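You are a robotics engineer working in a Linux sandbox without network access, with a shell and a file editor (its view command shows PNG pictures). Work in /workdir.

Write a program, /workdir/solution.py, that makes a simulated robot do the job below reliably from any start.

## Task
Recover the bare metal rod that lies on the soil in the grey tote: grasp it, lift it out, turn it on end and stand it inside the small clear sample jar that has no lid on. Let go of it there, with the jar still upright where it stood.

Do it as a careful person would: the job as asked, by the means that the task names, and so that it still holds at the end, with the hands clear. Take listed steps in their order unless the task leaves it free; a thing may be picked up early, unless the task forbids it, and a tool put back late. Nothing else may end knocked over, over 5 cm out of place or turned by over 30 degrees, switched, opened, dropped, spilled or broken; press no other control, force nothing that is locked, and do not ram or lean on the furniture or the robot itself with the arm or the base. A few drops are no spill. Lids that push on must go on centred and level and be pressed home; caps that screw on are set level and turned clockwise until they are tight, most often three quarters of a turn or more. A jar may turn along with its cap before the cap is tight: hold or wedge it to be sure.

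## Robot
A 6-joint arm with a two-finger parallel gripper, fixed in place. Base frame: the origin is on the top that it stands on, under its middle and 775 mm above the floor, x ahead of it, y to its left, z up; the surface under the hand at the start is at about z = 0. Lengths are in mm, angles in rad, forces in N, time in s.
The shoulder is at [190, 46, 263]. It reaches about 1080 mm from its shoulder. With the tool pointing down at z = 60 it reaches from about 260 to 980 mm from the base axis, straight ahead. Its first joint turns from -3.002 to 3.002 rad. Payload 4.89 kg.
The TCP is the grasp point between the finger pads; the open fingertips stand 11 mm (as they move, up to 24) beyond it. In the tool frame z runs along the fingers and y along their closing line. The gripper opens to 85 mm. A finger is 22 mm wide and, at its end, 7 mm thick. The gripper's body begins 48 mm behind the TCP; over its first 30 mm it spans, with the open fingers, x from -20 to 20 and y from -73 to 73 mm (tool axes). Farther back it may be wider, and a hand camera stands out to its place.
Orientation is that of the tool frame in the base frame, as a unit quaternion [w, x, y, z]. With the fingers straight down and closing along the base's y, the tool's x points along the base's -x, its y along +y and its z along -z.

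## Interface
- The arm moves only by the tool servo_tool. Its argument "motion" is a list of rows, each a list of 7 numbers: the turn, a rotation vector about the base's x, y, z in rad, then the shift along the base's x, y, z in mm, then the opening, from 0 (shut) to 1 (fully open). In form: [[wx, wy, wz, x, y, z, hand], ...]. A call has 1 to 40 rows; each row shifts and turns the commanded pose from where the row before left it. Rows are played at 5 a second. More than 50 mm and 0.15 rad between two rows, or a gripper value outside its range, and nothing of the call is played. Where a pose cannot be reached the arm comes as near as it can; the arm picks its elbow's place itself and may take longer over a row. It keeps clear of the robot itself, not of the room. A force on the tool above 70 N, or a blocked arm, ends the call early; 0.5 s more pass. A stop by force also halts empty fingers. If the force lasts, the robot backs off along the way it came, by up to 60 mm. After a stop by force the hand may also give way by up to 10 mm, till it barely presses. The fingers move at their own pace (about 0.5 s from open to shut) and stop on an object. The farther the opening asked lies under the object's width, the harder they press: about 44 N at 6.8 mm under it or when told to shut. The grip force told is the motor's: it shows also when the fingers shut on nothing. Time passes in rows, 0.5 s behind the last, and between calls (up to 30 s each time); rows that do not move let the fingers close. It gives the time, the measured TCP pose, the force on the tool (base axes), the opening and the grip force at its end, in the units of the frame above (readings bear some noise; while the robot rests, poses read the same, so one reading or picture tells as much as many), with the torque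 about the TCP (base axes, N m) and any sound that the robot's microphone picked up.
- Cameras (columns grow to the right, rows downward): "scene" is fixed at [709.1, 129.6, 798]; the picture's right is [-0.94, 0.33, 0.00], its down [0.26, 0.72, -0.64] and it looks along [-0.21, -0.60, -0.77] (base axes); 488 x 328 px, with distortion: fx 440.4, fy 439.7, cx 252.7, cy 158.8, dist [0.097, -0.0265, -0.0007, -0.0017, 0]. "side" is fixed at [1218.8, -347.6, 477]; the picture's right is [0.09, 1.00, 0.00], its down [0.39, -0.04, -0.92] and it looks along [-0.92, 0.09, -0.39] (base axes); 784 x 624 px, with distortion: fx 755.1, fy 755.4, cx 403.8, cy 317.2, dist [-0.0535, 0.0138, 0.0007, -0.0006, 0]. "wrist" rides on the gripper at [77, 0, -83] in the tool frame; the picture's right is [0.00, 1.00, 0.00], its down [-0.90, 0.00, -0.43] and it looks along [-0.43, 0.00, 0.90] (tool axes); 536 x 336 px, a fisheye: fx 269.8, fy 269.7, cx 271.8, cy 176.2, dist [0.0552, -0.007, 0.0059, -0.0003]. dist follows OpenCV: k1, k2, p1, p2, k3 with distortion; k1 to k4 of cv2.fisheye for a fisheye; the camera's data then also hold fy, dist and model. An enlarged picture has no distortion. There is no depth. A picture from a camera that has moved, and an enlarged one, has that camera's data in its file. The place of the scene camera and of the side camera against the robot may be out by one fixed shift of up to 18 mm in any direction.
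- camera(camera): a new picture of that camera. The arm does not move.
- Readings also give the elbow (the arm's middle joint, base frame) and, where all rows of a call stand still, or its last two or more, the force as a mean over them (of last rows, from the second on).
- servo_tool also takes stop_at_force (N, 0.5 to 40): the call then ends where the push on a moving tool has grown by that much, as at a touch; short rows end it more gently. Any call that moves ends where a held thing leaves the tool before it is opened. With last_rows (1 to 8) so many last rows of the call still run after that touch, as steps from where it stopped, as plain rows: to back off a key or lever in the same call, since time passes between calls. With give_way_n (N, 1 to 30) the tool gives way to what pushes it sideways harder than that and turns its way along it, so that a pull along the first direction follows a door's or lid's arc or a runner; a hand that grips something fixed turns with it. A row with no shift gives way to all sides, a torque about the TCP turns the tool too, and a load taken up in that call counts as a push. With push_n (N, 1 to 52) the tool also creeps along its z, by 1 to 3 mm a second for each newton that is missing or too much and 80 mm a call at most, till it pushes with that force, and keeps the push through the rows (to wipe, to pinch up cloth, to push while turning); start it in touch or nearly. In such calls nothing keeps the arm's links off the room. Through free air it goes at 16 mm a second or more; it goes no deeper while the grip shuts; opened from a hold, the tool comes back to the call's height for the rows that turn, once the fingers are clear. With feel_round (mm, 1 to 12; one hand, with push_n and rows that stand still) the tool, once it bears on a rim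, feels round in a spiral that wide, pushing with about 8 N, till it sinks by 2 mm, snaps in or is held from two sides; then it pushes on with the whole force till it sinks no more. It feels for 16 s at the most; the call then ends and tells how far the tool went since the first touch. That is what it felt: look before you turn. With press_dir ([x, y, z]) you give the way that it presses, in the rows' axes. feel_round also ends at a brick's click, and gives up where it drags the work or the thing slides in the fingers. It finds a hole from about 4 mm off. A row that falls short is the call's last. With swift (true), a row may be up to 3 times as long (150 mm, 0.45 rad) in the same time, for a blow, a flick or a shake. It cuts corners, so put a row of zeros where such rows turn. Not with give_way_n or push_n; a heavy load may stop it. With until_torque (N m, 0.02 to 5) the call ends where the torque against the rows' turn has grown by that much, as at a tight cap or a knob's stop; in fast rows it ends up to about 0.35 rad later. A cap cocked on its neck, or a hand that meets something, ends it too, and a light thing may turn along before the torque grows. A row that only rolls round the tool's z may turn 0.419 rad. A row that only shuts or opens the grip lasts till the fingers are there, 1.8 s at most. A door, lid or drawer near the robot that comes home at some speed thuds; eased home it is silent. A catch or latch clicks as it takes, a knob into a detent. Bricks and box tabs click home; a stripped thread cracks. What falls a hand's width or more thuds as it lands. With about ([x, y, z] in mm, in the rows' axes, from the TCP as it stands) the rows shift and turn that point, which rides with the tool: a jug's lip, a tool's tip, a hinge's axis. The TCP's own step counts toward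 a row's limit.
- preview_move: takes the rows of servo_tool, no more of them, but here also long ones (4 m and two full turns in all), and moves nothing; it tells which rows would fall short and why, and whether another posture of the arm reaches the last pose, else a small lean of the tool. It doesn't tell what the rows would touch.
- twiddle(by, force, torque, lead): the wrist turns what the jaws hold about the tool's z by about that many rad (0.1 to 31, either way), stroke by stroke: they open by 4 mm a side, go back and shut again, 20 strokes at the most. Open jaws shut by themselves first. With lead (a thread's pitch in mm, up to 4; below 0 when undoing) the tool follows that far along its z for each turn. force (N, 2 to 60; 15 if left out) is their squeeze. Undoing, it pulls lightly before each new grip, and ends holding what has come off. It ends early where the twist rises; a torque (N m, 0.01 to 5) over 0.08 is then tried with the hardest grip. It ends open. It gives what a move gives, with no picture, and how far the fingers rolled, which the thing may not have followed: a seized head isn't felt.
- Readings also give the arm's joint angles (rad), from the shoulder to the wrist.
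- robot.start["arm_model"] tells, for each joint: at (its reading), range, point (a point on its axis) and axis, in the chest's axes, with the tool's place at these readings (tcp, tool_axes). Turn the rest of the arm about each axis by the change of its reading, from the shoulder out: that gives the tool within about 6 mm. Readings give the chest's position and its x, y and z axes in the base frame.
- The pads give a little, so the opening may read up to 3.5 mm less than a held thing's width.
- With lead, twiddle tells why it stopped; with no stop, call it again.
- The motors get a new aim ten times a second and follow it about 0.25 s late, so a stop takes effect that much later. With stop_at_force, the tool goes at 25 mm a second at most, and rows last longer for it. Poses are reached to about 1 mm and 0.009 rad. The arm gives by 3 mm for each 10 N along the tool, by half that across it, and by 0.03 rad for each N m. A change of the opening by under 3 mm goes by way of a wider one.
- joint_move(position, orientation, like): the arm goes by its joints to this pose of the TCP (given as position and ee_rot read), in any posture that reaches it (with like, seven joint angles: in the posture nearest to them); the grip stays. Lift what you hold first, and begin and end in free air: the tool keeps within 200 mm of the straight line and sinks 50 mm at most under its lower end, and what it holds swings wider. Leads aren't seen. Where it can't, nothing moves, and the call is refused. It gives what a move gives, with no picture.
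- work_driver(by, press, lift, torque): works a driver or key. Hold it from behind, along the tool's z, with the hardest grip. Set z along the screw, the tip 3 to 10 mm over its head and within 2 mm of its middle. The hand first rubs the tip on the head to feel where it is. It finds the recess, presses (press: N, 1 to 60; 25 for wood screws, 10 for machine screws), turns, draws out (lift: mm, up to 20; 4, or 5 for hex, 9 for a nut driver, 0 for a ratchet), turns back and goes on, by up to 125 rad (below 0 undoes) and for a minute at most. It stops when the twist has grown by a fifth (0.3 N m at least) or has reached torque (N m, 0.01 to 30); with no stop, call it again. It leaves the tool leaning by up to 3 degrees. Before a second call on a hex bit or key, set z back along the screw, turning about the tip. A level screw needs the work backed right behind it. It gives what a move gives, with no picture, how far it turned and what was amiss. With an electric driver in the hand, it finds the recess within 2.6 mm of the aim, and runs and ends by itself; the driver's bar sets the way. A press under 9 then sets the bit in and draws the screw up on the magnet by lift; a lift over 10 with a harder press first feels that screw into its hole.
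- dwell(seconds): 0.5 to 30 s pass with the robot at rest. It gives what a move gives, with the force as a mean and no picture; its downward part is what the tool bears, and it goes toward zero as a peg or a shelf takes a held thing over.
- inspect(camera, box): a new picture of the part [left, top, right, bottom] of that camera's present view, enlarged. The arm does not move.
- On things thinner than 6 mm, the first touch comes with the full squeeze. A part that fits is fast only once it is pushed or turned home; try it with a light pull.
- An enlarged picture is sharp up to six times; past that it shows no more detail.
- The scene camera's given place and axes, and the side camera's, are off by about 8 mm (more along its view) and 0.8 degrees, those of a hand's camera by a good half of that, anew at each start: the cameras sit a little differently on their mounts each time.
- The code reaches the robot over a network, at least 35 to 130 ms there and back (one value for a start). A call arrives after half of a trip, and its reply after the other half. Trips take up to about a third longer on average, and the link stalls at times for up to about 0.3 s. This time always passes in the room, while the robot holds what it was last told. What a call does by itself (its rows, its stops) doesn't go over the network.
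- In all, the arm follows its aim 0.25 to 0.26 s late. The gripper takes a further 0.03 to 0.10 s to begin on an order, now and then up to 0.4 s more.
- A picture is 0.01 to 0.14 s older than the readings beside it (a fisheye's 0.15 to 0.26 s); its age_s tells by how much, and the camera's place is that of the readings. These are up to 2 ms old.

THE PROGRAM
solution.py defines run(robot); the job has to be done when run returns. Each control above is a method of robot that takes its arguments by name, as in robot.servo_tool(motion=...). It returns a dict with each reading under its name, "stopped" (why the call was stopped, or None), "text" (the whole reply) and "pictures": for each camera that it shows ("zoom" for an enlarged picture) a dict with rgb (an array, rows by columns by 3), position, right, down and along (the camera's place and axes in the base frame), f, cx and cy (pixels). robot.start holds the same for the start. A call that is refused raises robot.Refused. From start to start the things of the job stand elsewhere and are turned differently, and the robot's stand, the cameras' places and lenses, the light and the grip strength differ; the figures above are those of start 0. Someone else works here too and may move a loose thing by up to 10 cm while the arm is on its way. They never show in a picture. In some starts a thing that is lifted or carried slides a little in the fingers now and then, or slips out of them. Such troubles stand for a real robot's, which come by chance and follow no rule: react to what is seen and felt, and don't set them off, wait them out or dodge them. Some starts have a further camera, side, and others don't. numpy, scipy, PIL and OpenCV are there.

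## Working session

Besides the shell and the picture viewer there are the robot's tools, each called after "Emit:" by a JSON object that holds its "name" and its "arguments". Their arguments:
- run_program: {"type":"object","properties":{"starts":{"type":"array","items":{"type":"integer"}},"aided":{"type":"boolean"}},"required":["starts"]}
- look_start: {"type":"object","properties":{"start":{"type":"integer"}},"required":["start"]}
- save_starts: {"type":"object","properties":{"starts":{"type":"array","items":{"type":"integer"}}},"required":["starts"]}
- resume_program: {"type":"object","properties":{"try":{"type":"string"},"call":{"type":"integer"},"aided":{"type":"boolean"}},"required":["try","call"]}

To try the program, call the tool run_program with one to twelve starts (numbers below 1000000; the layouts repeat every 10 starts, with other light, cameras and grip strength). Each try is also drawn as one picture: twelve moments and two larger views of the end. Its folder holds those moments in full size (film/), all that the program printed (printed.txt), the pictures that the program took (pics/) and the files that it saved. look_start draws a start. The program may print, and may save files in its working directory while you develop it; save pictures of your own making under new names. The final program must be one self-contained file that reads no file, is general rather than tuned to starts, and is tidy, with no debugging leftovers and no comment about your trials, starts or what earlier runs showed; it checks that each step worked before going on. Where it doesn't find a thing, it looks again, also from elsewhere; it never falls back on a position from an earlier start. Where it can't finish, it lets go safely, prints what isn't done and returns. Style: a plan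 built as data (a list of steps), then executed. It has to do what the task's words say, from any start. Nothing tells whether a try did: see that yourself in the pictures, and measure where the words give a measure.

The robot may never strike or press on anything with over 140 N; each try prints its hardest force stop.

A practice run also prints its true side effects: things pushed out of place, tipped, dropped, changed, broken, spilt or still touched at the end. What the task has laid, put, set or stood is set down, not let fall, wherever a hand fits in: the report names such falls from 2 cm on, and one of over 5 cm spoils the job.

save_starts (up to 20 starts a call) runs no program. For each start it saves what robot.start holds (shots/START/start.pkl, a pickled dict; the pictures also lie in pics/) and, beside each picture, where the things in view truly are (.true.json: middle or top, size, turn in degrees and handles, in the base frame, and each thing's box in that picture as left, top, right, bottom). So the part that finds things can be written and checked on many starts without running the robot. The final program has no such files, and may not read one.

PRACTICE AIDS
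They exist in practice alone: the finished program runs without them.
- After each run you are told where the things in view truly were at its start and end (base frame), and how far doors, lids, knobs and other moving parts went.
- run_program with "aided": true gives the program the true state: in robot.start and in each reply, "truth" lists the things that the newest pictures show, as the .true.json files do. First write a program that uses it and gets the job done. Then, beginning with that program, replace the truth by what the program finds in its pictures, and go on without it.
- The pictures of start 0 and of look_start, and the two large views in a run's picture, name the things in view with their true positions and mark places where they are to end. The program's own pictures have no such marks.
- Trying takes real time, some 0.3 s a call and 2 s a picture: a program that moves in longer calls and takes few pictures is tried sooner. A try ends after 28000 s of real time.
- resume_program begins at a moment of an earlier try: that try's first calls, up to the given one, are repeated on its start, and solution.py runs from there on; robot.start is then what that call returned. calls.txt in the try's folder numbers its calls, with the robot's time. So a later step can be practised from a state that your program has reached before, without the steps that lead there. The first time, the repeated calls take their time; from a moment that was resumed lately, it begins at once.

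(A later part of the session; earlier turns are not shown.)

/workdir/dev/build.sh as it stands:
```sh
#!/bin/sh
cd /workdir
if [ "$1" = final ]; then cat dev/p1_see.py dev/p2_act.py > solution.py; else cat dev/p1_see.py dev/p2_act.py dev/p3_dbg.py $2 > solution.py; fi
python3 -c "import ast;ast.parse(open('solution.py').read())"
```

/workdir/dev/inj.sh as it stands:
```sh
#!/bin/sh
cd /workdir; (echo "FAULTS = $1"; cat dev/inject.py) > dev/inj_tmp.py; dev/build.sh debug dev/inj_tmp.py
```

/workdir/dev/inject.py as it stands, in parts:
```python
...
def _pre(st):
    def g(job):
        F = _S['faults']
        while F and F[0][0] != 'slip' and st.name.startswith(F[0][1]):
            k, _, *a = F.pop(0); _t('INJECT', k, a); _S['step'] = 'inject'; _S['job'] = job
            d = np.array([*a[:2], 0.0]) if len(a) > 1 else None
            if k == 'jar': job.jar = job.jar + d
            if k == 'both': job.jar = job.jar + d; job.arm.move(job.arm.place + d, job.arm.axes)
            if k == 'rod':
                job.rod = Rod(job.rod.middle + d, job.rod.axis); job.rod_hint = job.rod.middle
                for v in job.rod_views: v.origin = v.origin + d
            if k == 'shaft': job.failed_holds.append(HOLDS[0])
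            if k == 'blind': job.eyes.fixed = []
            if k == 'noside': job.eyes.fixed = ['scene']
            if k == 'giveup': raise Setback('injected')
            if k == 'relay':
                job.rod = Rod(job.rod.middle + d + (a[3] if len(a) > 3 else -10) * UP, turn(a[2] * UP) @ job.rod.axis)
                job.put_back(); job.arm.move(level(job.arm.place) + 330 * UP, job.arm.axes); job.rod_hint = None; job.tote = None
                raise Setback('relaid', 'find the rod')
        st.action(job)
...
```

Emit:
{"name": "run_program", "arguments": {"starts": [30,31,32,33,34,35,36,37,38,39], "aided": true}}

```text
start 30: the program ran to its end; ended at 96 s after 76 calls; force stops 0; side effects: none; picture: runs/012_start30/film.png
truly, at the start (base frame, mm): thick metal rod middle [725.0, -205.0, 82.0], turned 17.0 degrees; sample jar middle [574.0, -431.0, 47.0], turned -169.0 degrees
truly, at the end (base frame, mm): thick metal rod middle [573.0, -432.0, 68.0], turned 13.0 degrees; sample jar middle [574.0, -431.0, 47.0], turned -169.0 degrees
FAULTS [('slip', 'turn', 0.9)]
turn the rod on end: the rod slipped out of the fingers
see where the rod fell: the rod has to be picked up again
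Done: the rod stands in the jar.

start 31: the program ran to its end; ended at 113 s after 84 calls; force stops 0; side effects: none; picture: runs/012_start31/film.png
truly, at the start (base frame, mm): thick metal rod middle [690.0, -169.0, 82.0], turned 17.0 degrees; sample jar middle [485.0, -633.0, 47.0], turned 31.0 degrees; hand rake middle [529.0, 169.0, 21.0], turned 45.0 degrees; high spot switch middle [319.0, 148.0, 65.0], turned to 18.0 degrees (shut -18.0, open 18.0); soil probe middle [325.0, 43.0, 10.0], turned 45.0 degrees; dusting brush middle [477.0, 287.0, 8.0], turned 45.0 degrees; light bar switch middle [276.0, 191.0, 65.0], turned to 18.0 degrees (shut -18.0, open 18.0)
truly, at the end (base frame, mm): thick metal rod middle [485.0, -634.0, 68.0], turned -8.0 degrees; sample jar middle [485.0, -633.0, 47.0], turned 31.0 degrees
truly, parts that move: high spot switch turns from -18 (shut) to 18 (open) degrees: 18 at the start, 18 to 18 on the way, 18 at the end; light bar switch turns from -18 (shut) to 18 (open) degrees: 18 at the start, 18 to 18 on the way, 18 at the end
FAULTS [('relay', 'turn', 0, 0, -2.45)]
turn the rod on end: relaid
Done: the rod stands in the jar.

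start 32: the program ran to its end; ended at 113 s after 83 calls; force stops 0; side effects: none; picture: runs/012_start32/film.png
truly, at the start (base frame, mm): thick metal rod middle [690.0, -169.0, 82.0], turned 17.0 degrees; sample jar middle [592.0, -495.0, 47.0], turned 173.0 degrees; hand rake middle [529.0, 169.0, 21.0], turned 45.0 degrees; high spot switch middle [319.0, 148.0, 65.0], turned to 18.0 degrees (shut -18.0, open 18.0); soil probe middle [325.0, 43.0, 10.0], turned 45.0 degrees
truly, at the end (base frame, mm): thick metal rod middle [591.0, -494.0, 68.0], turned 8.0 degrees; sample jar middle [592.0, -495.0, 47.0], turned 173.0 degrees
truly, parts that move: high spot switch turns from -18 (shut) to 18 (open) degrees: 18 at the start, 18 to 18 on the way, 18 at the end
FAULTS [('relay', 'turn', 0, 0, -2.2)]
turn the rod on end: relaid
Done: the rod stands in the jar.

start 33: the program ran to its end; ended at 105 s after 83 calls; force stops 0; side effects: none; picture: runs/012_start33/film.png
truly, at the start (base frame, mm): thick metal rod middle [654.0, -134.0, 82.0], turned 17.0 degrees; sample jar middle [659.0, -621.0, 47.0], turned 28.0 degrees; hand rake middle [493.0, 204.0, 21.0], turned 45.0 degrees
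truly, at the end (base frame, mm): thick metal rod middle [659.0, -619.0, 68.0], turned 2.0 degrees; sample jar middle [659.0, -621.0, 47.0], turned 28.0 degrees; soil tamper middle [856.0, -587.0, 68.0], turned -45.0 degrees
FAULTS [('relay', 'turn', 0, 0, 0.9)]
turn the rod on end: relaid
Done: the rod stands in the jar.

start 34: the program ran to its end; ended at 66 s after 56 calls; force stops 0; side effects: none; picture: runs/012_start34/film.png
truly, at the start (base frame, mm): thick metal rod middle [690.0, -169.0, 82.0], turned 17.0 degrees; sample jar middle [468.0, -600.0, 47.0], turned -72.0 degrees
truly, at the end (base frame, mm): thick metal rod middle [466.0, -599.0, 68.0], turned -6.0 degrees; sample jar middle [468.0, -600.0, 47.0], turned -72.0 degrees
FAULTS [('noside', 'look')]
Done: the rod stands in the jar.

start 35: the program ran to its end; ended at 68 s after 63 calls; force stops 0; side effects: none; picture: runs/012_start35/film.png
truly, at the start (base frame, mm): thick metal rod middle [690.0, -169.0, 82.0], turned 17.0 degrees; sample jar middle [579.0, -577.0, 47.0], turned 89.0 degrees; high spot switch middle [319.0, 148.0, 65.0], turned to 18.0 degrees (shut -18.0, open 18.0); soil probe middle [325.0, 43.0, 10.0], turned 45.0 degrees; hand rake middle [529.0, 169.0, 21.0], turned 45.0 degrees; light bar switch middle [276.0, 191.0, 65.0], turned to 18.0 degrees (shut -18.0, open 18.0)
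truly, at the end (base frame, mm): thick metal rod middle [579.0, -578.0, 68.0], turned 3.0 degrees; sample jar middle [579.0, -577.0, 47.0], turned 89.0 degrees
truly, parts that move: high spot switch turns from -18 (shut) to 18 (open) degrees: 18 at the start, 18 to 18 on the way, 18 at the end; light bar switch turns from -18 (shut) to 18 (open) degrees: 18 at the start, 18 to 18 on the way, 18 at the end
FAULTS [('blind', 'look')]
Done: the rod stands in the jar.

start 36: the program ran to its end; ended at 79 s after 70 calls; force stops 0; side effects: none; picture: runs/012_start36/film.png
truly, at the start (base frame, mm): thick metal rod middle [725.0, -205.0, 82.0], turned 17.0 degrees; sample jar middle [521.0, -434.0, 47.0], turned 120.0 degrees; hand rake middle [564.0, 133.0, 21.0], turned 45.0 degrees; high spot switch middle [354.0, 112.0, 65.0], turned to 18.0 degrees (shut -18.0, open 18.0); soil probe middle [361.0, 7.0, 10.0], turned 45.0 degrees; light bar switch middle [311.0, 156.0, 65.0], turned to 18.0 degrees (shut -18.0, open 18.0); dusting brush middle [513.0, 251.0, 8.0], turned 45.0 degrees
truly, at the end (base frame, mm): thick metal rod middle [521.0, -434.0, 68.0], turned 36.0 degrees; sample jar middle [521.0, -434.0, 47.0], turned 120.0 degrees
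truly, parts that move: high spot switch turns from -18 (shut) to 18 (open) degrees: 18 at the start, 18 to 18 on the way, 18 at the end; light bar switch turns from -18 (shut) to 18 (open) degrees: 18 at the start, 18 to 18 on the way, 18 at the end
FAULTS [('both', 'lower', 9, 9)]
lower the rod into the jar: the rod did not come down on the jar's floor
Done: the rod stands in the jar.

start 37: the program ran to its end; ended at 69 s after 64 calls; force stops 0; side effects: none; picture: runs/012_start37/film.png
truly, at the start (base frame, mm): thick metal rod middle [725.0, -205.0, 82.0], turned 17.0 degrees; sample jar middle [596.0, -640.0, 47.0], turned 41.0 degrees
truly, at the end (base frame, mm): thick metal rod middle [595.0, -638.0, 68.0], turned 1.0 degrees; sample jar middle [596.0, -640.0, 47.0], turned 41.0 degrees
FAULTS [('jar', 'carry', 70, 60)]
line the rod up with the jar: the jar had to be looked for again
Done: the rod stands in the jar.

start 38: the program ran to its end; ended at 65 s after 57 calls; force stops 0; side effects: none; picture: runs/012_start38/film.png
truly, at the start (base frame, mm): thick metal rod middle [690.0, -169.0, 82.0], turned 17.0 degrees; sample jar middle [559.0, -434.0, 47.0], turned -17.0 degrees; soil probe middle [325.0, 43.0, 10.0], turned 45.0 degrees; high spot switch middle [319.0, 148.0, 65.0], turned to 18.0 degrees (shut -18.0, open 18.0)
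truly, at the end (base frame, mm): thick metal rod middle [555.0, -431.0, 68.0], turned -48.0 degrees; sample jar middle [559.0, -434.0, 47.0], turned -17.0 degrees
truly, parts that move: high spot switch turns from -18 (shut) to 18 (open) degrees: 18 at the start, 18 to 18 on the way, 18 at the end
FAULTS [('shaft', 'choose')]
Done: the rod stands in the jar.

start 39: the program ran to its end; ended at 83 s after 75 calls; force stops 0; side effects: none; picture: runs/012_start39/film.png
truly, at the start (base frame, mm): thick metal rod middle [725.0, -205.0, 82.0], turned 17.0 degrees; sample jar middle [815.0, -685.0, 47.0], turned -64.0 degrees
truly, at the end (base frame, mm): thick metal rod middle [813.0, -686.0, 68.0], turned -44.0 degrees; sample jar middle [815.0, -685.0, 47.0], turned -64.0 degrees; soil tamper middle [926.0, -658.0, 68.0], turned -45.0 degrees; sleeved rod middle [1103.0, -594.0, 80.0], turned 5.0 degrees; sleeved rod middle [1103.0, -509.0, 80.0], turned 155.0 degrees; sleeved rod middle [1146.0, -552.0, 80.0], turned -155.0 degrees
truly, parts that move: high spot switch turns from -18 (shut) to 18 (open) degrees: 18 at the start, 18 to 18 on the way, 18 at the end
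FAULTS [('rod', 'grasp', 30, 15)]
grasp the rod: the hand met something on its way down
Done: the rod stands in the jar.
```

```bash
cd /workdir; for s in 31 32 33; do echo "### $s"; awk '/SETBACK relaid/{p=1} p' runs/012_start$s/trace.txt | sed -n '/== choose/,/== carry/p' | cut -c1-130; done; echo '### 36'; awk '/INJECT/{p=1} p' runs/012_start36/trace.txt | cut -c1-210 | head -12;  echo '### 37'; awk '/INJECT/{p=1} p' runs/012_start37/trace.txt | cut -c1-150 | head -18; echo '### 39'; awk '/INJECT/{p=1} p' runs/012_start39/trace.txt | cut -c1-210 | head -8
```

```text
### 31
### 32
### 33
### 36
INJECT both [9, 9]
    48 t55.2 rows 3 at [513.3, -417.7, 226.2] w 25.2 F [-0.4, 0.1, -0.2] 
== lower the rod into the jar
    49 t57.0 rows 29 at [512.8, -419.0, 214.9] w 25.2 F [-0.1, 0.0, 0.1] stopped in row 6: the force on the tool changed by as much as was asked; the commanded pose now lies on the ro
      truth [([528.0, -425.0, 157.0], 7.0, 1), ([521.0, -434.0, 47.0], 120.0, 0)]
       spot_collars [(0.09, [521.0, -434.0, 78.0])]
       collar (array([ 521.7, -434.6,   76.6]), 61)
  SETBACK the rod did not come down on the jar's floor
== carry the rod to the jar
    52 t58.9 rows 5 at [512.4, -417.4, 267.9] w 25.2 F [0.1, 0.7, -0.8] 
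    53 t60.9 rows 7 at [486.7, -431.7, 267.9] w 25.2 F [0.5, -0.8, -1.1] 
      held [27.6  0.  54.7] [-71.2  -0.2 -70.2] foot [ 506.9 -430.2  145.5]
### 37
INJECT jar [70, 60]
== carry the rod to the jar
    40 t47.3 rows 13 at [627.0, -564.8, 264.5] w 25.1 F [-0.5, -0.4, -2.0] 
      held [27.4  0.3 51.6] [-71.4  -1.5 -70. ] foot [ 642.8 -572.9  144.3]
== line the rod up with the jar
      truth [([641.0, -572.0, 208.0], 6.0, 1), ([596.0, -640.0, 47.0], 41.0, 0)]
       spot_collars []
    42 t48.6 rows 3 at [627.1, -564.7, 269.4] w 25.1 F [0.6, -0.3, -1.1] 
    44 t50.4 rows 6 at [522.2, -455.1, 297.4] w 25.1 F [-0.3, 0.6, -0.3] 
      truth [([534.0, -465.0, 241.0], -11.0, 1), ([596.0, -640.0, 47.0], 41.0, 0)]
       spot_collars [(0.16, [594.0, -641.0, 78.0])]
       collar (array([ 596.1, -641.8,   76.9]), 69)
  SETBACK the jar had to be looked for again
== carry the rod to the jar
    47 t52.7 rows 8 at [559.1, -621.7, 263.8] w 25.1 F [-0.5, -0.1, -0.7] 
      held [27.4  0.3 51.6] [-71.4  -1.5 -70. ] foot [ 574.2 -630.6  143.6]
== line the rod up with the jar
      truth [([573.0, -630.0, 207.0], 0.0, 1), ([596.0, -640.0, 47.0], 41.0, 0)]
### 39
INJECT rod [30, 15]
== grasp the rod
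    36 t29.0 rows 3 at [774.4, -242.2, 164.6] w 41.9 F [-0.1, -0.4, 0.3] 
    37 t31.9 rows 15 at [774.6, -242.2, 116.8] w 41.5 F [-0.1, -0.2, -0.6] stopped in row 12: the force on the tool changed by as much as was asked; the commanded pose now lies on the r
  SETBACK the hand met something on its way down
== find the rod
    38 t33.5 rows 5 at [775.4, -242.0, 181.2] w 42.3 F [-0.8, -0.1, -0.3] 
    40 t37.4 rows 16 at [681.3, -170.4, 289.4] w 85.3 F [-0.7, 0.6, -0.1] 
```

```bash
cd /workdir; for s in 31 32 33; do echo "### $s"; awk '/INJECT/{p=1} p' runs/012_start$s/trace.txt | sed -n '/== choose/,/== carry/p' | cut -c1-130; done; grep -h grey runs/012_start3*/trace.txt | awk '{print $2}' | sort -n | tr '\n' ' '
```

```text
### 31
== choose a hold
== measure the rod
    54 t73.7 rows 29 at [646.3, -118.1, 214.8] w 85.2 F [-0.6, -0.2, 0.2] 
       fit_rod [ 692.8 -160.4   83.3] ax [-96.5  26.   -2.3] q [102] m 81
       grey 0.168
    57 t76.4 rows 9 at [637.7, -145.5, 165.5] w 42.1 F [-0.5, -0.4, 1.3] 
       fit_rod [ 693.4 -160.8   81.9] ax [-96.6  25.6  -4.5] q [94] m 76
       grey 0.160
== grasp the rod
    60 t78.0 rows 3 at [638.0, -146.7, 164.9] w 42.1 F [0.4, -0.2, 0.5] 
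    61 t82.0 rows 17 at [637.9, -146.3, 94.2] w 42.1 F [0.1, 0.0, 0.6] 
    62 t84.2 rows 6 at [638.0, -146.4, 94.1] w 25.2 F [0.1, -0.2, -0.3] 
      held [29.7  0.  50.4] [-70.9  -0.  -70.6] foot [ 755.8 -177.    84.8]
== lift the rod out
    63 t86.3 rows 8 at [638.2, -146.5, 199.9] w 25.2 F [-0.8, 0.0, -0.8] 
      held [29.7  0.  50.4] [-70.9  -0.  -70.6] foot [ 756.  -177.1  190.3]
== turn the rod on end
    64 t91.9 rows 25 at [638.1, -146.5, 266.9] w 25.2 F [-0.9, -0.5, -0.8] 
      truth [([639.0, -160.0, 207.0], -59.0, 4), ([485.0, -633.0, 47.0], 31.0, 0)]
       fit_rod [ 639.3 -163.3  207.1] ax [-0.8  4.8 99.9] q [72] m 74
      held [30.6 -0.1 54.1] [-67.4   0.1 -73.9] foot [ 639.8 -166.4  142.7]
== carry the rod to the jar
### 32
== choose a hold
== measure the rod
    53 t74.1 rows 31 at [621.3, -211.7, 196.4] w 85.3 F [0.8, 0.0, -0.3] 
       fit_rod [ 688.3 -169.1   84.3] ax [-96.7  25.6  -0.2] q [119] m 90
       grey 0.123
    56 t76.5 rows 7 at [633.6, -154.1, 164.0] w 42.9 F [0.8, 0.0, 0.4] 
       fit_rod [ 688.9 -169.    83.1] ax [-96.6  25.8  -0.1] q [114] m 88
       grey 0.139
== grasp the rod
    59 t78.3 rows 3 at [634.3, -155.0, 163.4] w 42.9 F [-0.2, -0.8, -0.7] 
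    60 t82.1 rows 16 at [634.3, -155.2, 98.3] w 42.9 F [-0.1, 0.7, -0.8] 
    61 t84.1 rows 6 at [634.3, -155.2, 98.2] w 25.3 F [-0.9, -0.2, -0.3] 
      held [28.8 -0.  50.6] [-70.4   0.  -71.1] foot [ 750.9 -186.7   83.2]
== lift the rod out
    62 t86.3 rows 8 at [633.2, -155.0, 201.5] w 25.3 F [0.9, 0.2, -1.1] 
      held [28.8 -0.  50.6] [-70.4   0.  -71.1] foot [ 749.8 -186.2  185.9]
== turn the rod on end
    63 t91.9 rows 25 at [635.1, -154.5, 264.8] w 25.3 F [0.7, 0.3, -0.2] 
      truth [([636.0, -170.0, 208.0], -57.0, 1), ([592.0, -495.0, 47.0], 173.0, 0)]
       fit_rod [ 636.  -171.6  208.3] ax [ 0.5 -4.9 99.9] q [76] m 68
      held [27.3  0.3 52.3] [-73.4   0.2 -67.9] foot [ 635.7 -168.4  143.9]
== carry the rod to the jar
### 33
== choose a hold
== measure the rod
    53 t66.6 rows 10 at [716.8, -109.1, 203.9] w 85.3 F [0.1, 0.3, -0.1] 
       fit_rod [ 652.4 -134.8   82.2] ax [ 95.6 -29.2   1.6] q [126] m 100
       grey 0.147
    56 t69.1 rows 7 at [706.1, -150.3, 165.4] w 42.0 F [0.2, 0.0, -0.4] 
       fit_rod [ 652.5 -135.    81.5] ax [ 95.6 -29.4  -0.9] q [120] m 99
       grey 0.135
== grasp the rod
    59 t70.9 rows 3 at [706.7, -151.2, 165.4] w 42.0 F [0.0, -0.5, 0.2] 
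    60 t74.7 rows 16 at [706.5, -151.3, 96.3] w 42.0 F [0.7, 0.0, 0.2] 
    61 t77.0 rows 6 at [706.7, -151.3, 95.9] w 25.3 F [0.6, -0.3, 0.3] 
      held [29.6 -0.  50.4] [-70.9   0.  -70.5] foot [ 591.  -115.3   82.1]
== lift the rod out
    62 t79.2 rows 8 at [707.4, -151.3, 199.8] w 25.3 F [0.0, 0.0, -1.2] 
      held [29.6 -0.  50.4] [-70.9   0.  -70.5] foot [ 591.7 -115.4  186. ]
== turn the rod on end
    63 t83.2 rows 17 at [707.3, -151.2, 266.2] w 25.3 F [-0.4, -0.2, -0.9] 
      truth [([721.0, -155.0, 210.0], 11.0, 1), ([659.0, -621.0, 47.0], 28.0, 0)]
       fit_rod [ 722.5 -155.8  209.5] ax [  0.8  -0.  100. ] q [110] m 98
      held [28.8 -0.1 51.4] [-71.1   0.6 -70.3] foot [ 722.  -155.8  145. ]
== carry the rod to the jar
-0.001 -0.000 0.010 0.085 0.088 0.092 0.103 0.111 0.111 0.117 0.118 0.120 0.121 0.123 0.125 0.125 0.127 0.127 0.134 0.134 0.135 0.138 0.139 0.142 0.142 0.142 0.143 0.147 0.150 0.151 0.151 0.152 0.154 0.156 0.156 0.157 0.158 0.159 0.159 0.159 0.159 0.160 0.161 0.161 0.161 0.162 0.162 0.163 0.163 0.168 0.169 0.170 0.171 0.173 0.173 0.173 0.174 0.178 0.183 0.198 0.200 
```

```bash
cd /workdir; sed -i 's/job.rod_hint = None; job.tote = None/job.rod_hint = None; job.tote = None; job.failed_holds = []/' dev/inject.py
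dev/inj.sh "{0:[('shaft','choose'),('relay','turn',-70,60,-2.49)],1:[('shaft','choose'),('relay','turn',-40,20,-2.42)],2:[('slip','carry',0.3)],3:[('slip','carry',0.75)],4:[('slip','carry',0.6)],5:[('slip','carry',0.7)],6:[('giveup','line')],7:[('slip','turn',0.9)],8:[('slip','carry',0.55)],9:[('slip','carry',0.7)]}"
```

```text
(no output)
```

Emit:
{"name": "run_program", "arguments": {"starts": [20,21,22,23,24,25,26,27,28,29], "aided": true}}

```text
start 20: the program ran to its end; ended at 111 s after 83 calls; force stops 0; side effects: none; picture: runs/013_start20/film.png
truly, at the start (base frame, mm): thick metal rod middle [725.0, -205.0, 82.0], turned 17.0 degrees; sample jar middle [574.0, -431.0, 47.0], turned -169.0 degrees
truly, at the end (base frame, mm): thick metal rod middle [574.0, -433.0, 68.0], turned 7.0 degrees; sample jar middle [574.0, -431.0, 47.0], turned -169.0 degrees
truly, parts that move: high spot switch turns from -18 (shut) to 18 (open) degrees: 18 at the start, 18 to 18 on the way, 18 at the end; light bar switch turns from -18 (shut) to 18 (open) degrees: 18 at the start, 18 to 18 on the way, 18 at the end
FAULTS [('shaft', 'choose'), ('relay', 'turn', -70, 60, -2.49)]
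turn the rod on end: relaid
Done: the rod stands in the jar.

start 21: the program ran to its end; ended at 110 s after 84 calls; force stops 0; side effects: none; picture: runs/013_start21/film.png
truly, at the start (base frame, mm): thick metal rod middle [690.0, -170.0, 82.0], turned 17.0 degrees; sample jar middle [485.0, -634.0, 47.0], turned 31.0 degrees
truly, at the end (base frame, mm): thick metal rod middle [486.0, -634.0, 68.0], turned -1.0 degrees; sample jar middle [485.0, -634.0, 47.0], turned 31.0 degrees
truly, parts that move: high spot switch turns from -18 (shut) to 18 (open) degrees: 18 at the start, 18 to 18 on the way, 18 at the end
FAULTS [('shaft', 'choose'), ('relay', 'turn', -40, 20, -2.42)]
turn the rod on end: relaid
Done: the rod stands in the jar.

start 22: the program ran to its end; ended at 96 s after 80 calls; force stops 0; side effects: none; picture: runs/013_start22/film.png
truly, at the start (base frame, mm): thick metal rod middle [690.0, -170.0, 82.0], turned 17.0 degrees; sample jar middle [592.0, -496.0, 47.0], turned 173.0 degrees
truly, at the end (base frame, mm): thick metal rod middle [591.0, -496.0, 68.0], turned 40.0 degrees; sample jar middle [592.0, -496.0, 47.0], turned 173.0 degrees
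FAULTS [('slip', 'carry', 0.3)]
carry the rod to the jar: the rod slipped out of the fingers
see where the rod fell: the rod has to be picked up again
Done: the rod stands in the jar.

start 23: the program ran to its end; ended at 124 s after 95 calls; force stops 0; side effects: jar tipped; jar was pushed out of place; picture: runs/013_start23/film.png
truly, at the start (base frame, mm): thick metal rod middle [654.0, -134.0, 82.0], turned 17.0 degrees; sample jar middle [659.0, -621.0, 47.0], turned 28.0 degrees; hand rake middle [493.0, 204.0, 21.0], turned 45.0 degrees
truly, at the end (base frame, mm): thick metal rod middle [548.0, -609.0, 11.0], turned -64.0 degrees; sample jar middle [734.0, -620.0, 30.0], turned 83.0 degrees; soil tamper middle [856.0, -587.0, 68.0], turned -45.0 degrees
FAULTS [('slip', 'carry', 0.75)]
carry the rod to the jar: the rod slipped out of the fingers
see where the rod fell: the rod has to be picked up again
line the rod up with the jar: no open jar was found
Not done: the rod is not known to stand in the jar (stopped at 'line the rod up with the jar').

start 24: the program ran to its end; ended at 99 s after 80 calls; force stops 0; side effects: none; picture: runs/013_start24/film.png
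truly, at the start (base frame, mm): thick metal rod middle [690.0, -169.0, 82.0], turned 17.0 degrees; sample jar middle [468.0, -600.0, 47.0], turned -72.0 degrees
truly, at the end (base frame, mm): thick metal rod middle [461.0, -599.0, 68.0], turned -80.0 degrees; sample jar middle [468.0, -600.0, 47.0], turned -72.0 degrees
FAULTS [('slip', 'carry', 0.6)]
carry the rod to the jar: the rod slipped out of the fingers
see where the rod fell: the rod has to be picked up again
Done: the rod stands in the jar.

start 25: the program ran to its end; ended at 50 s after 47 calls; force stops 0; side effects: none; picture: runs/013_start25/film.png
truly, at the start (base frame, mm): thick metal rod middle [690.0, -169.0, 82.0], turned 17.0 degrees; sample jar middle [579.0, -577.0, 47.0], turned 89.0 degrees
truly, at the end (base frame, mm): thick metal rod middle [650.0, -587.0, 12.0], turned -149.0 degrees; sample jar middle [578.0, -578.0, 47.0], turned 88.0 degrees
FAULTS [('slip', 'carry', 0.7)]
carry the rod to the jar: the rod slipped out of the fingers
see where the rod fell: the rod has to be picked up again
choose a hold: the rod lies where the hand cannot get at it
Not done: the rod is not known to stand in the jar (stopped at 'choose a hold').

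start 26: the program ran to its end; ended at 60 s after 46 calls; force stops 0; side effects: none; picture: runs/013_start26/film.png
truly, at the start (base frame, mm): thick metal rod middle [725.0, -205.0, 82.0], turned 17.0 degrees; sample jar middle [521.0, -434.0, 47.0], turned 120.0 degrees
truly, at the end (base frame, mm): thick metal rod middle [726.0, -205.0, 81.0], turned 18.0 degrees; sample jar middle [521.0, -434.0, 47.0], turned 120.0 degrees; sleeved rod middle [1103.0, -509.0, 80.0], turned 155.0 degrees
FAULTS [('giveup', 'line')]
line the rod up with the jar: injected
Not done: the rod is not known to stand in the jar (stopped at 'line the rod up with the jar').

start 27: the program ran to its end; ended at 89 s after 74 calls; force stops 0; side effects: none; picture: runs/013_start27/film.png
truly, at the start (base frame, mm): thick metal rod middle [725.0, -205.0, 82.0], turned 17.0 degrees; sample jar middle [595.0, -641.0, 47.0], turned 41.0 degrees
truly, at the end (base frame, mm): thick metal rod middle [596.0, -641.0, 68.0], turned -41.0 degrees; sample jar middle [595.0, -641.0, 47.0], turned 41.0 degrees
FAULTS [('slip', 'turn', 0.9)]
turn the rod on end: the rod slipped out of the fingers
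see where the rod fell: the rod has to be picked up again
Done: the rod stands in the jar.

start 28: the program ran to its end; ended at 156 s after 155 calls; force stops 0; side effects: none; picture: runs/013_start28/film.png
truly, at the start (base frame, mm): thick metal rod middle [690.0, -170.0, 82.0], turned 17.0 degrees; sample jar middle [559.0, -434.0, 47.0], turned -17.0 degrees
truly, at the end (base frame, mm): thick metal rod middle [559.0, -434.0, 68.0], turned -6.0 degrees; sample jar middle [559.0, -435.0, 47.0], turned -18.0 degrees
FAULTS [('slip', 'carry', 0.55)]
carry the rod to the jar: the rod slipped out of the fingers
see where the rod fell: the rod has to be picked up again
measure the rod: a closer look does not show the rod there
measure the rod: a closer look does not show the rod there
grasp the rod: the hand met something on its way down
Done: the rod stands in the jar.

start 29: the program ran to its end; ended at 49 s after 53 calls; force stops 0; side effects: none; picture: runs/013_start29/film.png
truly, at the start (base frame, mm): thick metal rod middle [725.0, -205.0, 82.0], turned 17.0 degrees; sample jar middle [815.0, -685.0, 47.0], turned -64.0 degrees
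truly, at the end (base frame, mm): thick metal rod middle [701.0, -630.0, 12.0], turned -62.0 degrees; sample jar middle [815.0, -685.0, 47.0], turned -64.0 degrees; soil tamper middle [926.0, -658.0, 68.0], turned -45.0 degrees; sleeved rod middle [1103.0, -509.0, 80.0], turned 155.0 degrees; sleeved rod middle [1103.0, -594.0, 80.0], turned 5.0 degrees
FAULTS [('slip', 'carry', 0.7)]
carry the rod to the jar: the rod slipped out of the fingers
see where the rod fell: the rod has to be picked up again
choose a hold: the rod lies where the hand cannot get at it
Not done: the rod is not known to stand in the jar (stopped at 'choose a hold').
```

```bash
cd /workdir; for s in 25 29; do echo "### $s"; awk '/INJECTED/{p=1} p' runs/013_start$s/trace.txt | grep -v -e spot_rods | cut -c1-190 | tail -9; done; echo '### 23'; awk '/INJECTED/{p=1} p' runs/013_start23/trace.txt | grep -e truth -e == -e SETB -e stopped| cut -c1-160 | head -20; echo '### 28';  awk '/INJECTED/{p=1} p' runs/013_start28/trace.txt | grep -e truth -e == -e SETB -e stopped -e ' t[0-9]' | cut -c1-140 | head -50; for s in 20 21; do awk '/INJECT relay/{p=1} p' runs/013_start$s/trace.txt | sed -n '/== measure/,/== carry/p' | grep -e fit_rod -e held -e 'rows 6' | cut -c1-130; done
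```

```text
### 25
       fit_rod [ 773.9 -460.3   73.9] ax [-68.6  72.6  -5.8] q [76] m 52
       fit_rod [ 767.4 -456.4   76.9] ax [ 70.3 -71.    2.3] q [68] m 46
       grey 0.021
       fit_rod [ 646.8 -585.    19.5] ax [-50.3  86.4  -1.3] q [40] m 47
       fit_rod [ 649.  -586.6   12.8] ax [ 49.8 -86.7   1.3] q [80] m 75
       grey 0.137
== choose a hold
     47 would fall short: row 4, 5, 6, 7 (row 4: joint 3 at its end (1 is at the shoulder); short by 40.0 mm and 0.175 rad; no clear posture reaches the last 
  SETBACK the rod lies where the hand cannot get at it
### 29
       fit_rod [ 851.5 -591.1  124.7] ax [-80.3 -57.8  14.6] q [53] m 46
       grey -0.094
       fit_rod [ 701.  -633.     8.5] ax [89.5 44.6 -1.4] q [45] m 48
       fit_rod [ 701.5 -631.7   10.3] ax [-88.6 -46.3  -2.8] q [82] m 82
       grey 0.156
== choose a hold
     52 would fall short: row 5, 6, 7, 8 (row 5: joint 3 at its end (1 is at the shoulder); short by 8.0 mm and 0.105 rad; another posture of the arm reaches 
     53 would fall short: row 3, 4, 5, 6, 7, 8, 9 (row 3: joint 3 at its end (1 is at the shoulder); short by 6.0 mm and 0.07 rad; no clear posture reaches th
  SETBACK the rod lies where the hand cannot get at it
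### 23
  SETBACK the rod slipped out of the fingers
== see where the rod fell
  SETBACK the rod has to be picked up again
== find the rod
      truth [([553.0, -614.0, 12.0], 133.0, 88), ([734.0, -620.0, 30.0], 83.0, 90)]
== choose a hold
== measure the rod
== grasp the rod
== lift the rod out
== turn the rod on end
      truth [([504.0, -661.0, 210.0], -156.0, 0), ([734.0, -620.0, 30.0], 83.0, 90)]
== carry the rod to the jar
== line the rod up with the jar
      truth [([634.0, -610.0, 208.0], -60.0, 0), ([734.0, -620.0, 30.0], 83.0, 90)]
      truth [([531.0, -499.0, 241.0], -77.0, 1), ([734.0, -620.0, 30.0], 83.0, 90)]
      truth [([688.0, -93.0, 242.0], -42.0, 1), ([734.0, -620.0, 30.0], 83.0, 90)]
      truth [([968.0, -97.0, 240.0], -40.0, 1), ([734.0, -620.0, 30.0], 83.0, 90)]
      truth [([830.0, 107.0, 241.0], -26.0, 0), ([734.0, -620.0, 30.0], 83.0, 90)]
      truth [([548.0, 95.0, 237.0], -24.0, 1), ([734.0, -620.0, 30.0], 83.0, 90)]
      truth [([564.0, -279.0, 244.0], -60.0, 1), ([734.0, -620.0, 30.0], 83.0, 90)]
### 28
    40 t45.0 rows 12 at [595.2, -339.7, 266.5] w 0.0 F [-0.3, 0.6, 0.3] INJECTED slip
  SETBACK the rod slipped out of the fingers
== see where the rod fell
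    41 t46.4 rows 2 at [595.2, -339.7, 266.5] w 60.2 F [-0.3, 0.5, -0.2] 
  SETBACK the rod has to be picked up again
== find the rod
    43 t48.4 rows 7 at [544.4, -314.1, 286.3] w 85.1 F [-0.6, 0.3, 0.6] 
      truth [([610.0, -429.0, 12.0], -3.0, 88), ([559.0, -435.0, 47.0], -18.0, 0)]
== choose a hold
== measure the rod
    53 t56.2 rows 26 at [599.4, -226.2, 226.6] w 85.1 F [-0.6, 0.3, -0.6] 
  SETBACK a closer look does not show the rod there
== find the rod
    57 t62.1 rows 25 at [511.4, -269.9, 320.5] w 85.1 F [-1.2, -0.4, -0.1] 
== choose a hold
== measure the rod
    68 t70.6 rows 28 at [605.8, -298.8, 197.7] w 85.1 F [-0.7, -1.8, -0.3] 
  SETBACK a closer look does not show the rod there
== find the rod
    72 t77.2 rows 28 at [561.2, -306.4, 273.4] w 85.1 F [-0.2, 0.3, -0.2] 
== choose a hold
== measure the rod
    82 t84.7 rows 24 at [649.8, -370.3, 194.7] w 85.1 F [0.8, 0.5, -0.1] 
    85 t87.2 rows 8 at [605.9, -373.6, 164.2] w 35.6 F [0.3, -0.4, 0.0] 
== grasp the rod
    88 t88.8 rows 3 at [605.6, -374.4, 164.8] w 35.6 F [1.1, 0.1, -0.7] 
    89 t91.2 rows 30 at [605.7, -374.6, 126.6] w 35.6 F [-1.2, -0.8, 0.1] stopped in row 10: the force on the tool changed by as much as was
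  SETBACK the hand met something on its way down
== find the rod
    90 t92.8 rows 5 at [605.7, -373.9, 180.6] w 35.6 F [-0.3, -1.4, 0.7] 
    92 t98.6 rows 26 at [548.5, -386.1, 269.4] w 85.3 F [0.8, 0.5, 0.5] 
    115 t109.9 rows 7 at [454.9, -223.4, 284.7] w 85.3 F [0.1, -0.3, 0.4] 
== choose a hold
== measure the rod
    125 t116.0 rows 15 at [655.3, -478.6, 194.7] w 85.3 F [-0.1, 0.2, 0.1] 
    128 t118.2 rows 7 at [614.4, -486.0, 165.8] w 42.8 F [0.5, -0.1, -0.8] 
== grasp the rod
    131 t119.9 rows 3 at [614.3, -485.1, 165.6] w 42.8 F [0.2, -0.1, 0.5] 
    132 t126.4 rows 30 at [614.3, -485.0, 28.0] w 42.8 F [-0.5, 0.4, 0.3] 
    133 t128.6 rows 6 at [614.3, -485.1, 28.0] w 25.2 F [0.2, 0.0, -0.1] 
== lift the rod out
    134 t131.5 rows 12 at [614.6, -484.4, 200.0] w 25.2 F [0.6, 0.0, -0.9] 
== turn the rod on end
    135 t135.5 rows 17 at [614.1, -485.6, 265.8] w 25.2 F [0.0, 0.5, -1.1] 
      truth [([616.0, -500.0, 209.0], -71.0, 0), ([559.0, -435.0, 47.0], -18.0, 0)]
== carry the rod to the jar
    138 t139.8 rows 13 at [519.8, -419.4, 266.3] w 25.2 F [0.0, -0.5, -1.1] 
== line the rod up with the jar
      truth [([534.0, -425.0, 209.0], -7.0, 1), ([559.0, -435.0, 47.0], -18.0, 0)]
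    142 t142.8 rows 6 at [542.6, -428.0, 225.2] w 25.2 F [0.6, -0.2, -1.3] 
       fit_rod [ 656.2 -148.4   82.7] ax [-86.6  49.8   3.8] q [120] m 96
    56 t74.4 rows 6 at [609.8, -121.2, 163.5] w 42.5 F [-0.1, 0.5, 1.6] 
       fit_rod [ 656.4 -148.6   82.3] ax [-86.7  49.7   3.8] q [118] m 91
    61 t82.0 rows 6 at [607.9, -116.9, 100.1] w 25.1 F [-0.2, -0.2, 0.2] 
      held [30.1 -0.  51.8] [-70.9   0.  -70.5] foot [ 697.5 -199.2   79.8]
      held [30.1 -0.  51.8] [-70.9   0.  -70.5] foot [ 697.4 -197.5  180.5]
       fit_rod [ 624.3 -108.1  211.2] ax [ -0.    0.3 100. ] q [80] m 77
      held [26.6  0.  52.8] [-70.8  -0.1 -70.6] foot [ 624.3 -108.3  146.7]
       fit_rod [ 655.  -152.5   80.3] ax [-88.5  45.9   7.9] q [115] m 93
       fit_rod [ 655.1 -152.5   80.1] ax [-88.6  45.9   6.8] q [110] m 90
    61 t80.2 rows 6 at [605.5, -129.1, 98.7] w 25.1 F [-0.6, 0.9, 0.5] 
      held [28.3  0.  49.6] [-70.3  -0.  -71.1] foot [ 719.4 -161.3   75.7]
      held [28.3  0.  49.6] [-70.3  -0.  -71.1] foot [ 720.3 -160.6  176.8]
       fit_rod [ 606.5 -140.7  208.3] ax [ 0.1 -6.  99.8] q [83] m 75
      held [30.2  0.7 48.4] [-74.4  -0.2 -66.8] foot [ 606.5 -136.8  143.9]
```

```bash
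cd /workdir; dev/inj.sh "{i:[('noside','look')] for i in range(10)}"
```

```text
(no output)
```

Emit:
{"name": "run_program", "arguments": {"starts": [50,51,52,53,54,55,56,57,58,59], "aided": true}}

```text
start 50: the program ran to its end; ended at 61 s after 56 calls; force stops 0; side effects: none; picture: runs/014_start50/film.png
truly, at the start (base frame, mm): thick metal rod middle [725.0, -205.0, 82.0], turned 17.0 degrees; sample jar middle [574.0, -431.0, 47.0], turned -169.0 degrees; soil probe middle [361.0, 7.0, 10.0], turned 45.0 degrees; high spot switch middle [354.0, 112.0, 65.0], turned to 18.0 degrees (shut -18.0, open 18.0)
truly, at the end (base frame, mm): thick metal rod middle [574.0, -431.0, 68.0], turned 11.0 degrees; sample jar middle [574.0, -431.0, 47.0], turned -169.0 degrees
truly, parts that move: high spot switch turns from -18 (shut) to 18 (open) degrees: 18 at the start, 18 to 18 on the way, 18 at the end
FAULTS [('noside', 'look')]
Done: the rod stands in the jar.

start 51: the program ran to its end; ended at 64 s after 56 calls; force stops 0; side effects: none; picture: runs/014_start51/film.png
truly, at the start (base frame, mm): thick metal rod middle [690.0, -170.0, 82.0], turned 17.0 degrees; sample jar middle [485.0, -634.0, 47.0], turned 31.0 degrees; hand rake middle [529.0, 168.0, 21.0], turned 45.0 degrees; soil probe middle [325.0, 42.0, 10.0], turned 45.0 degrees; high spot switch middle [319.0, 148.0, 65.0], turned to 18.0 degrees (shut -18.0, open 18.0)
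truly, at the end (base frame, mm): thick metal rod middle [486.0, -631.0, 68.0], turned -5.0 degrees; sample jar middle [485.0, -634.0, 47.0], turned 31.0 degrees
truly, parts that move: high spot switch turns from -18 (shut) to 18 (open) degrees: 18 at the start, 18 to 18 on the way, 18 at the end
FAULTS [('noside', 'look')]
Done: the rod stands in the jar.

start 52: the program ran to its end; ended at 68 s after 61 calls; force stops 0; side effects: none; picture: runs/014_start52/film.png
truly, at the start (base frame, mm): thick metal rod middle [690.0, -169.0, 82.0], turned 17.0 degrees; sample jar middle [592.0, -495.0, 47.0], turned 173.0 degrees; soil probe middle [325.0, 43.0, 10.0], turned 45.0 degrees; high spot switch middle [319.0, 148.0, 65.0], turned to 18.0 degrees (shut -18.0, open 18.0)
truly, at the end (base frame, mm): thick metal rod middle [592.0, -496.0, 68.0], turned 8.0 degrees; sample jar middle [592.0, -495.0, 47.0], turned 173.0 degrees
truly, parts that move: high spot switch turns from -18 (shut) to 18 (open) degrees: 18 at the start, 18 to 18 on the way, 18 at the end
FAULTS [('noside', 'look')]
Done: the rod stands in the jar.

start 53: the program ran to its end; ended at 64 s after 56 calls; force stops 0; side effects: none; picture: runs/014_start53/film.png
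truly, at the start (base frame, mm): thick metal rod middle [654.0, -134.0, 82.0], turned 17.0 degrees; sample jar middle [659.0, -621.0, 47.0], turned 28.0 degrees
truly, at the end (base frame, mm): thick metal rod middle [658.0, -619.0, 68.0], turned 1.0 degrees; sample jar middle [659.0, -621.0, 47.0], turned 28.0 degrees; soil tamper middle [856.0, -587.0, 68.0], turned -45.0 degrees
FAULTS [('noside', 'look')]
Done: the rod stands in the jar.

start 54: the program ran to its end; ended at 65 s after 56 calls; force stops 0; side effects: none; picture: runs/014_start54/film.png
truly, at the start (base frame, mm): thick metal rod middle [690.0, -169.0, 82.0], turned 17.0 degrees; sample jar middle [468.0, -600.0, 47.0], turned -72.0 degrees; hand rake middle [529.0, 169.0, 21.0], turned 45.0 degrees; soil probe middle [325.0, 43.0, 10.0], turned 45.0 degrees; high spot switch middle [319.0, 148.0, 65.0], turned to 18.0 degrees (shut -18.0, open 18.0); dusting brush middle [477.0, 287.0, 8.0], turned 45.0 degrees
truly, at the end (base frame, mm): thick metal rod middle [468.0, -601.0, 68.0], turned -5.0 degrees; sample jar middle [468.0, -600.0, 47.0], turned -72.0 degrees
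truly, parts that move: high spot switch turns from -18 (shut) to 18 (open) degrees: 18 at the start, 18 to 18 on the way, 18 at the end
FAULTS [('noside', 'look')]
Done: the rod stands in the jar.

start 55: the program ran to its end; ended at 64 s after 56 calls; force stops 0; side effects: none; picture: runs/014_start55/film.png
truly, at the start (base frame, mm): thick metal rod middle [690.0, -169.0, 82.0], turned 17.0 degrees; sample jar middle [579.0, -577.0, 47.0], turned 89.0 degrees; hand rake middle [529.0, 169.0, 21.0], turned 45.0 degrees
truly, at the end (base frame, mm): thick metal rod middle [578.0, -577.0, 68.0], turned 3.0 degrees; sample jar middle [579.0, -577.0, 47.0], turned 89.0 degrees
FAULTS [('noside', 'look')]
Done: the rod stands in the jar.

start 56: the program ran to its end; ended at 62 s after 56 calls; force stops 0; side effects: none; picture: runs/014_start56/film.png
truly, at the start (base frame, mm): thick metal rod middle [725.0, -205.0, 82.0], turned 17.0 degrees; sample jar middle [521.0, -434.0, 47.0], turned 120.0 degrees
truly, at the end (base frame, mm): thick metal rod middle [521.0, -433.0, 68.0], turned 7.0 degrees; sample jar middle [521.0, -434.0, 47.0], turned 120.0 degrees
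FAULTS [('noside', 'look')]
Done: the rod stands in the jar.

start 57: the program ran to its end; ended at 86 s after 106 calls; force stops 0; side effects: none; picture: runs/014_start57/film.png
truly, at the start (base frame, mm): thick metal rod middle [725.0, -205.0, 82.0], turned 17.0 degrees; sample jar middle [596.0, -640.0, 47.0], turned 41.0 degrees; hand rake middle [564.0, 133.0, 21.0], turned 45.0 degrees; high spot switch middle [354.0, 112.0, 65.0], turned to 18.0 degrees (shut -18.0, open 18.0); soil probe middle [361.0, 7.0, 10.0], turned 45.0 degrees
truly, at the end (base frame, mm): thick metal rod middle [594.0, -641.0, 68.0], turned 1.0 degrees; sample jar middle [596.0, -640.0, 47.0], turned 41.0 degrees
truly, parts that move: high spot switch turns from -18 (shut) to 18 (open) degrees: 18 at the start, 18 to 18 on the way, 18 at the end
FAULTS [('noside', 'look')]
find the rod: the arm was held up
Done: the rod stands in the jar.

start 58: the program ran to its end; ended at 26 s after 27 calls; force stops 0; side effects: none; picture: runs/014_start58/film.png
truly, at the start (base frame, mm): thick metal rod middle [690.0, -169.0, 82.0], turned 17.0 degrees; sample jar middle [559.0, -434.0, 47.0], turned -17.0 degrees; hand rake middle [529.0, 169.0, 21.0], turned 45.0 degrees
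truly, at the end (base frame, mm): thick metal rod middle [690.0, -169.0, 82.0], turned 17.0 degrees; sample jar middle [559.0, -434.0, 47.0], turned -17.0 degrees; sleeved rod middle [1068.0, -473.0, 80.0], turned 155.0 degrees; sleeved rod middle [1110.0, -516.0, 80.0], turned -155.0 degrees; sleeved rod middle [1068.0, -558.0, 80.0], turned 5.0 degrees; sleeved rod middle [1153.0, -558.0, 80.0], turned -105.0 degrees; rod rack middle [1110.0, -558.0, 21.0], turned -45.0 degrees; sleeved rod middle [1195.0, -601.0, 80.0], turned -55.0 degrees; soil scoop middle [1245.0, -452.0, 21.0], turned -45.0 degrees; sleeved rod middle [1153.0, -643.0, 80.0], turned 105.0 degrees; soil tamper middle [891.0, -622.0, 68.0], turned -45.0 degrees; jar lid middle [1367.0, -365.0, 89.0], turned -49.0 degrees; jar lid middle [1294.0, -304.0, 8.0], turned -45.0 degrees; sample jar middle [1367.0, -365.0, 47.0], turned -49.0 degrees; jar lid middle [1429.0, -438.0, 89.0], turned -41.0 degrees
FAULTS [('noside', 'look')]
choose a hold: the rod lies where the hand cannot get at it
Not done: the rod is not known to stand in the jar (stopped at 'choose a hold').

start 59: the program ran to its end; ended at 63 s after 59 calls; force stops 0; side effects: none; picture: runs/014_start59/film.png
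truly, at the start (base frame, mm): thick metal rod middle [725.0, -205.0, 82.0], turned 17.0 degrees; sample jar middle [816.0, -685.0, 47.0], turned -64.0 degrees; high spot switch middle [354.0, 112.0, 65.0], turned to 18.0 degrees (shut -18.0, open 18.0); hand rake middle [564.0, 133.0, 21.0], turned 45.0 degrees; soil probe middle [361.0, 7.0, 10.0], turned 45.0 degrees; light bar switch middle [311.0, 156.0, 65.0], turned to 18.0 degrees (shut -18.0, open 18.0)
truly, at the end (base frame, mm): thick metal rod middle [815.0, -683.0, 68.0], turned 6.0 degrees; sample jar middle [816.0, -685.0, 47.0], turned -64.0 degrees; soil tamper middle [927.0, -657.0, 68.0], turned -45.0 degrees; sleeved rod middle [1103.0, -594.0, 80.0], turned 5.0 degrees; sleeved rod middle [1103.0, -509.0, 80.0], turned 155.0 degrees
truly, parts that move: high spot switch turns from -18 (shut) to 18 (open) degrees: 18 at the start, 18 to 18 on the way, 18 at the end; light bar switch turns from -18 (shut) to 18 (open) degrees: 18 at the start, 18 to 18 on the way, 18 at the end
FAULTS [('noside', 'look')]
Done: the rod stands in the jar.
```

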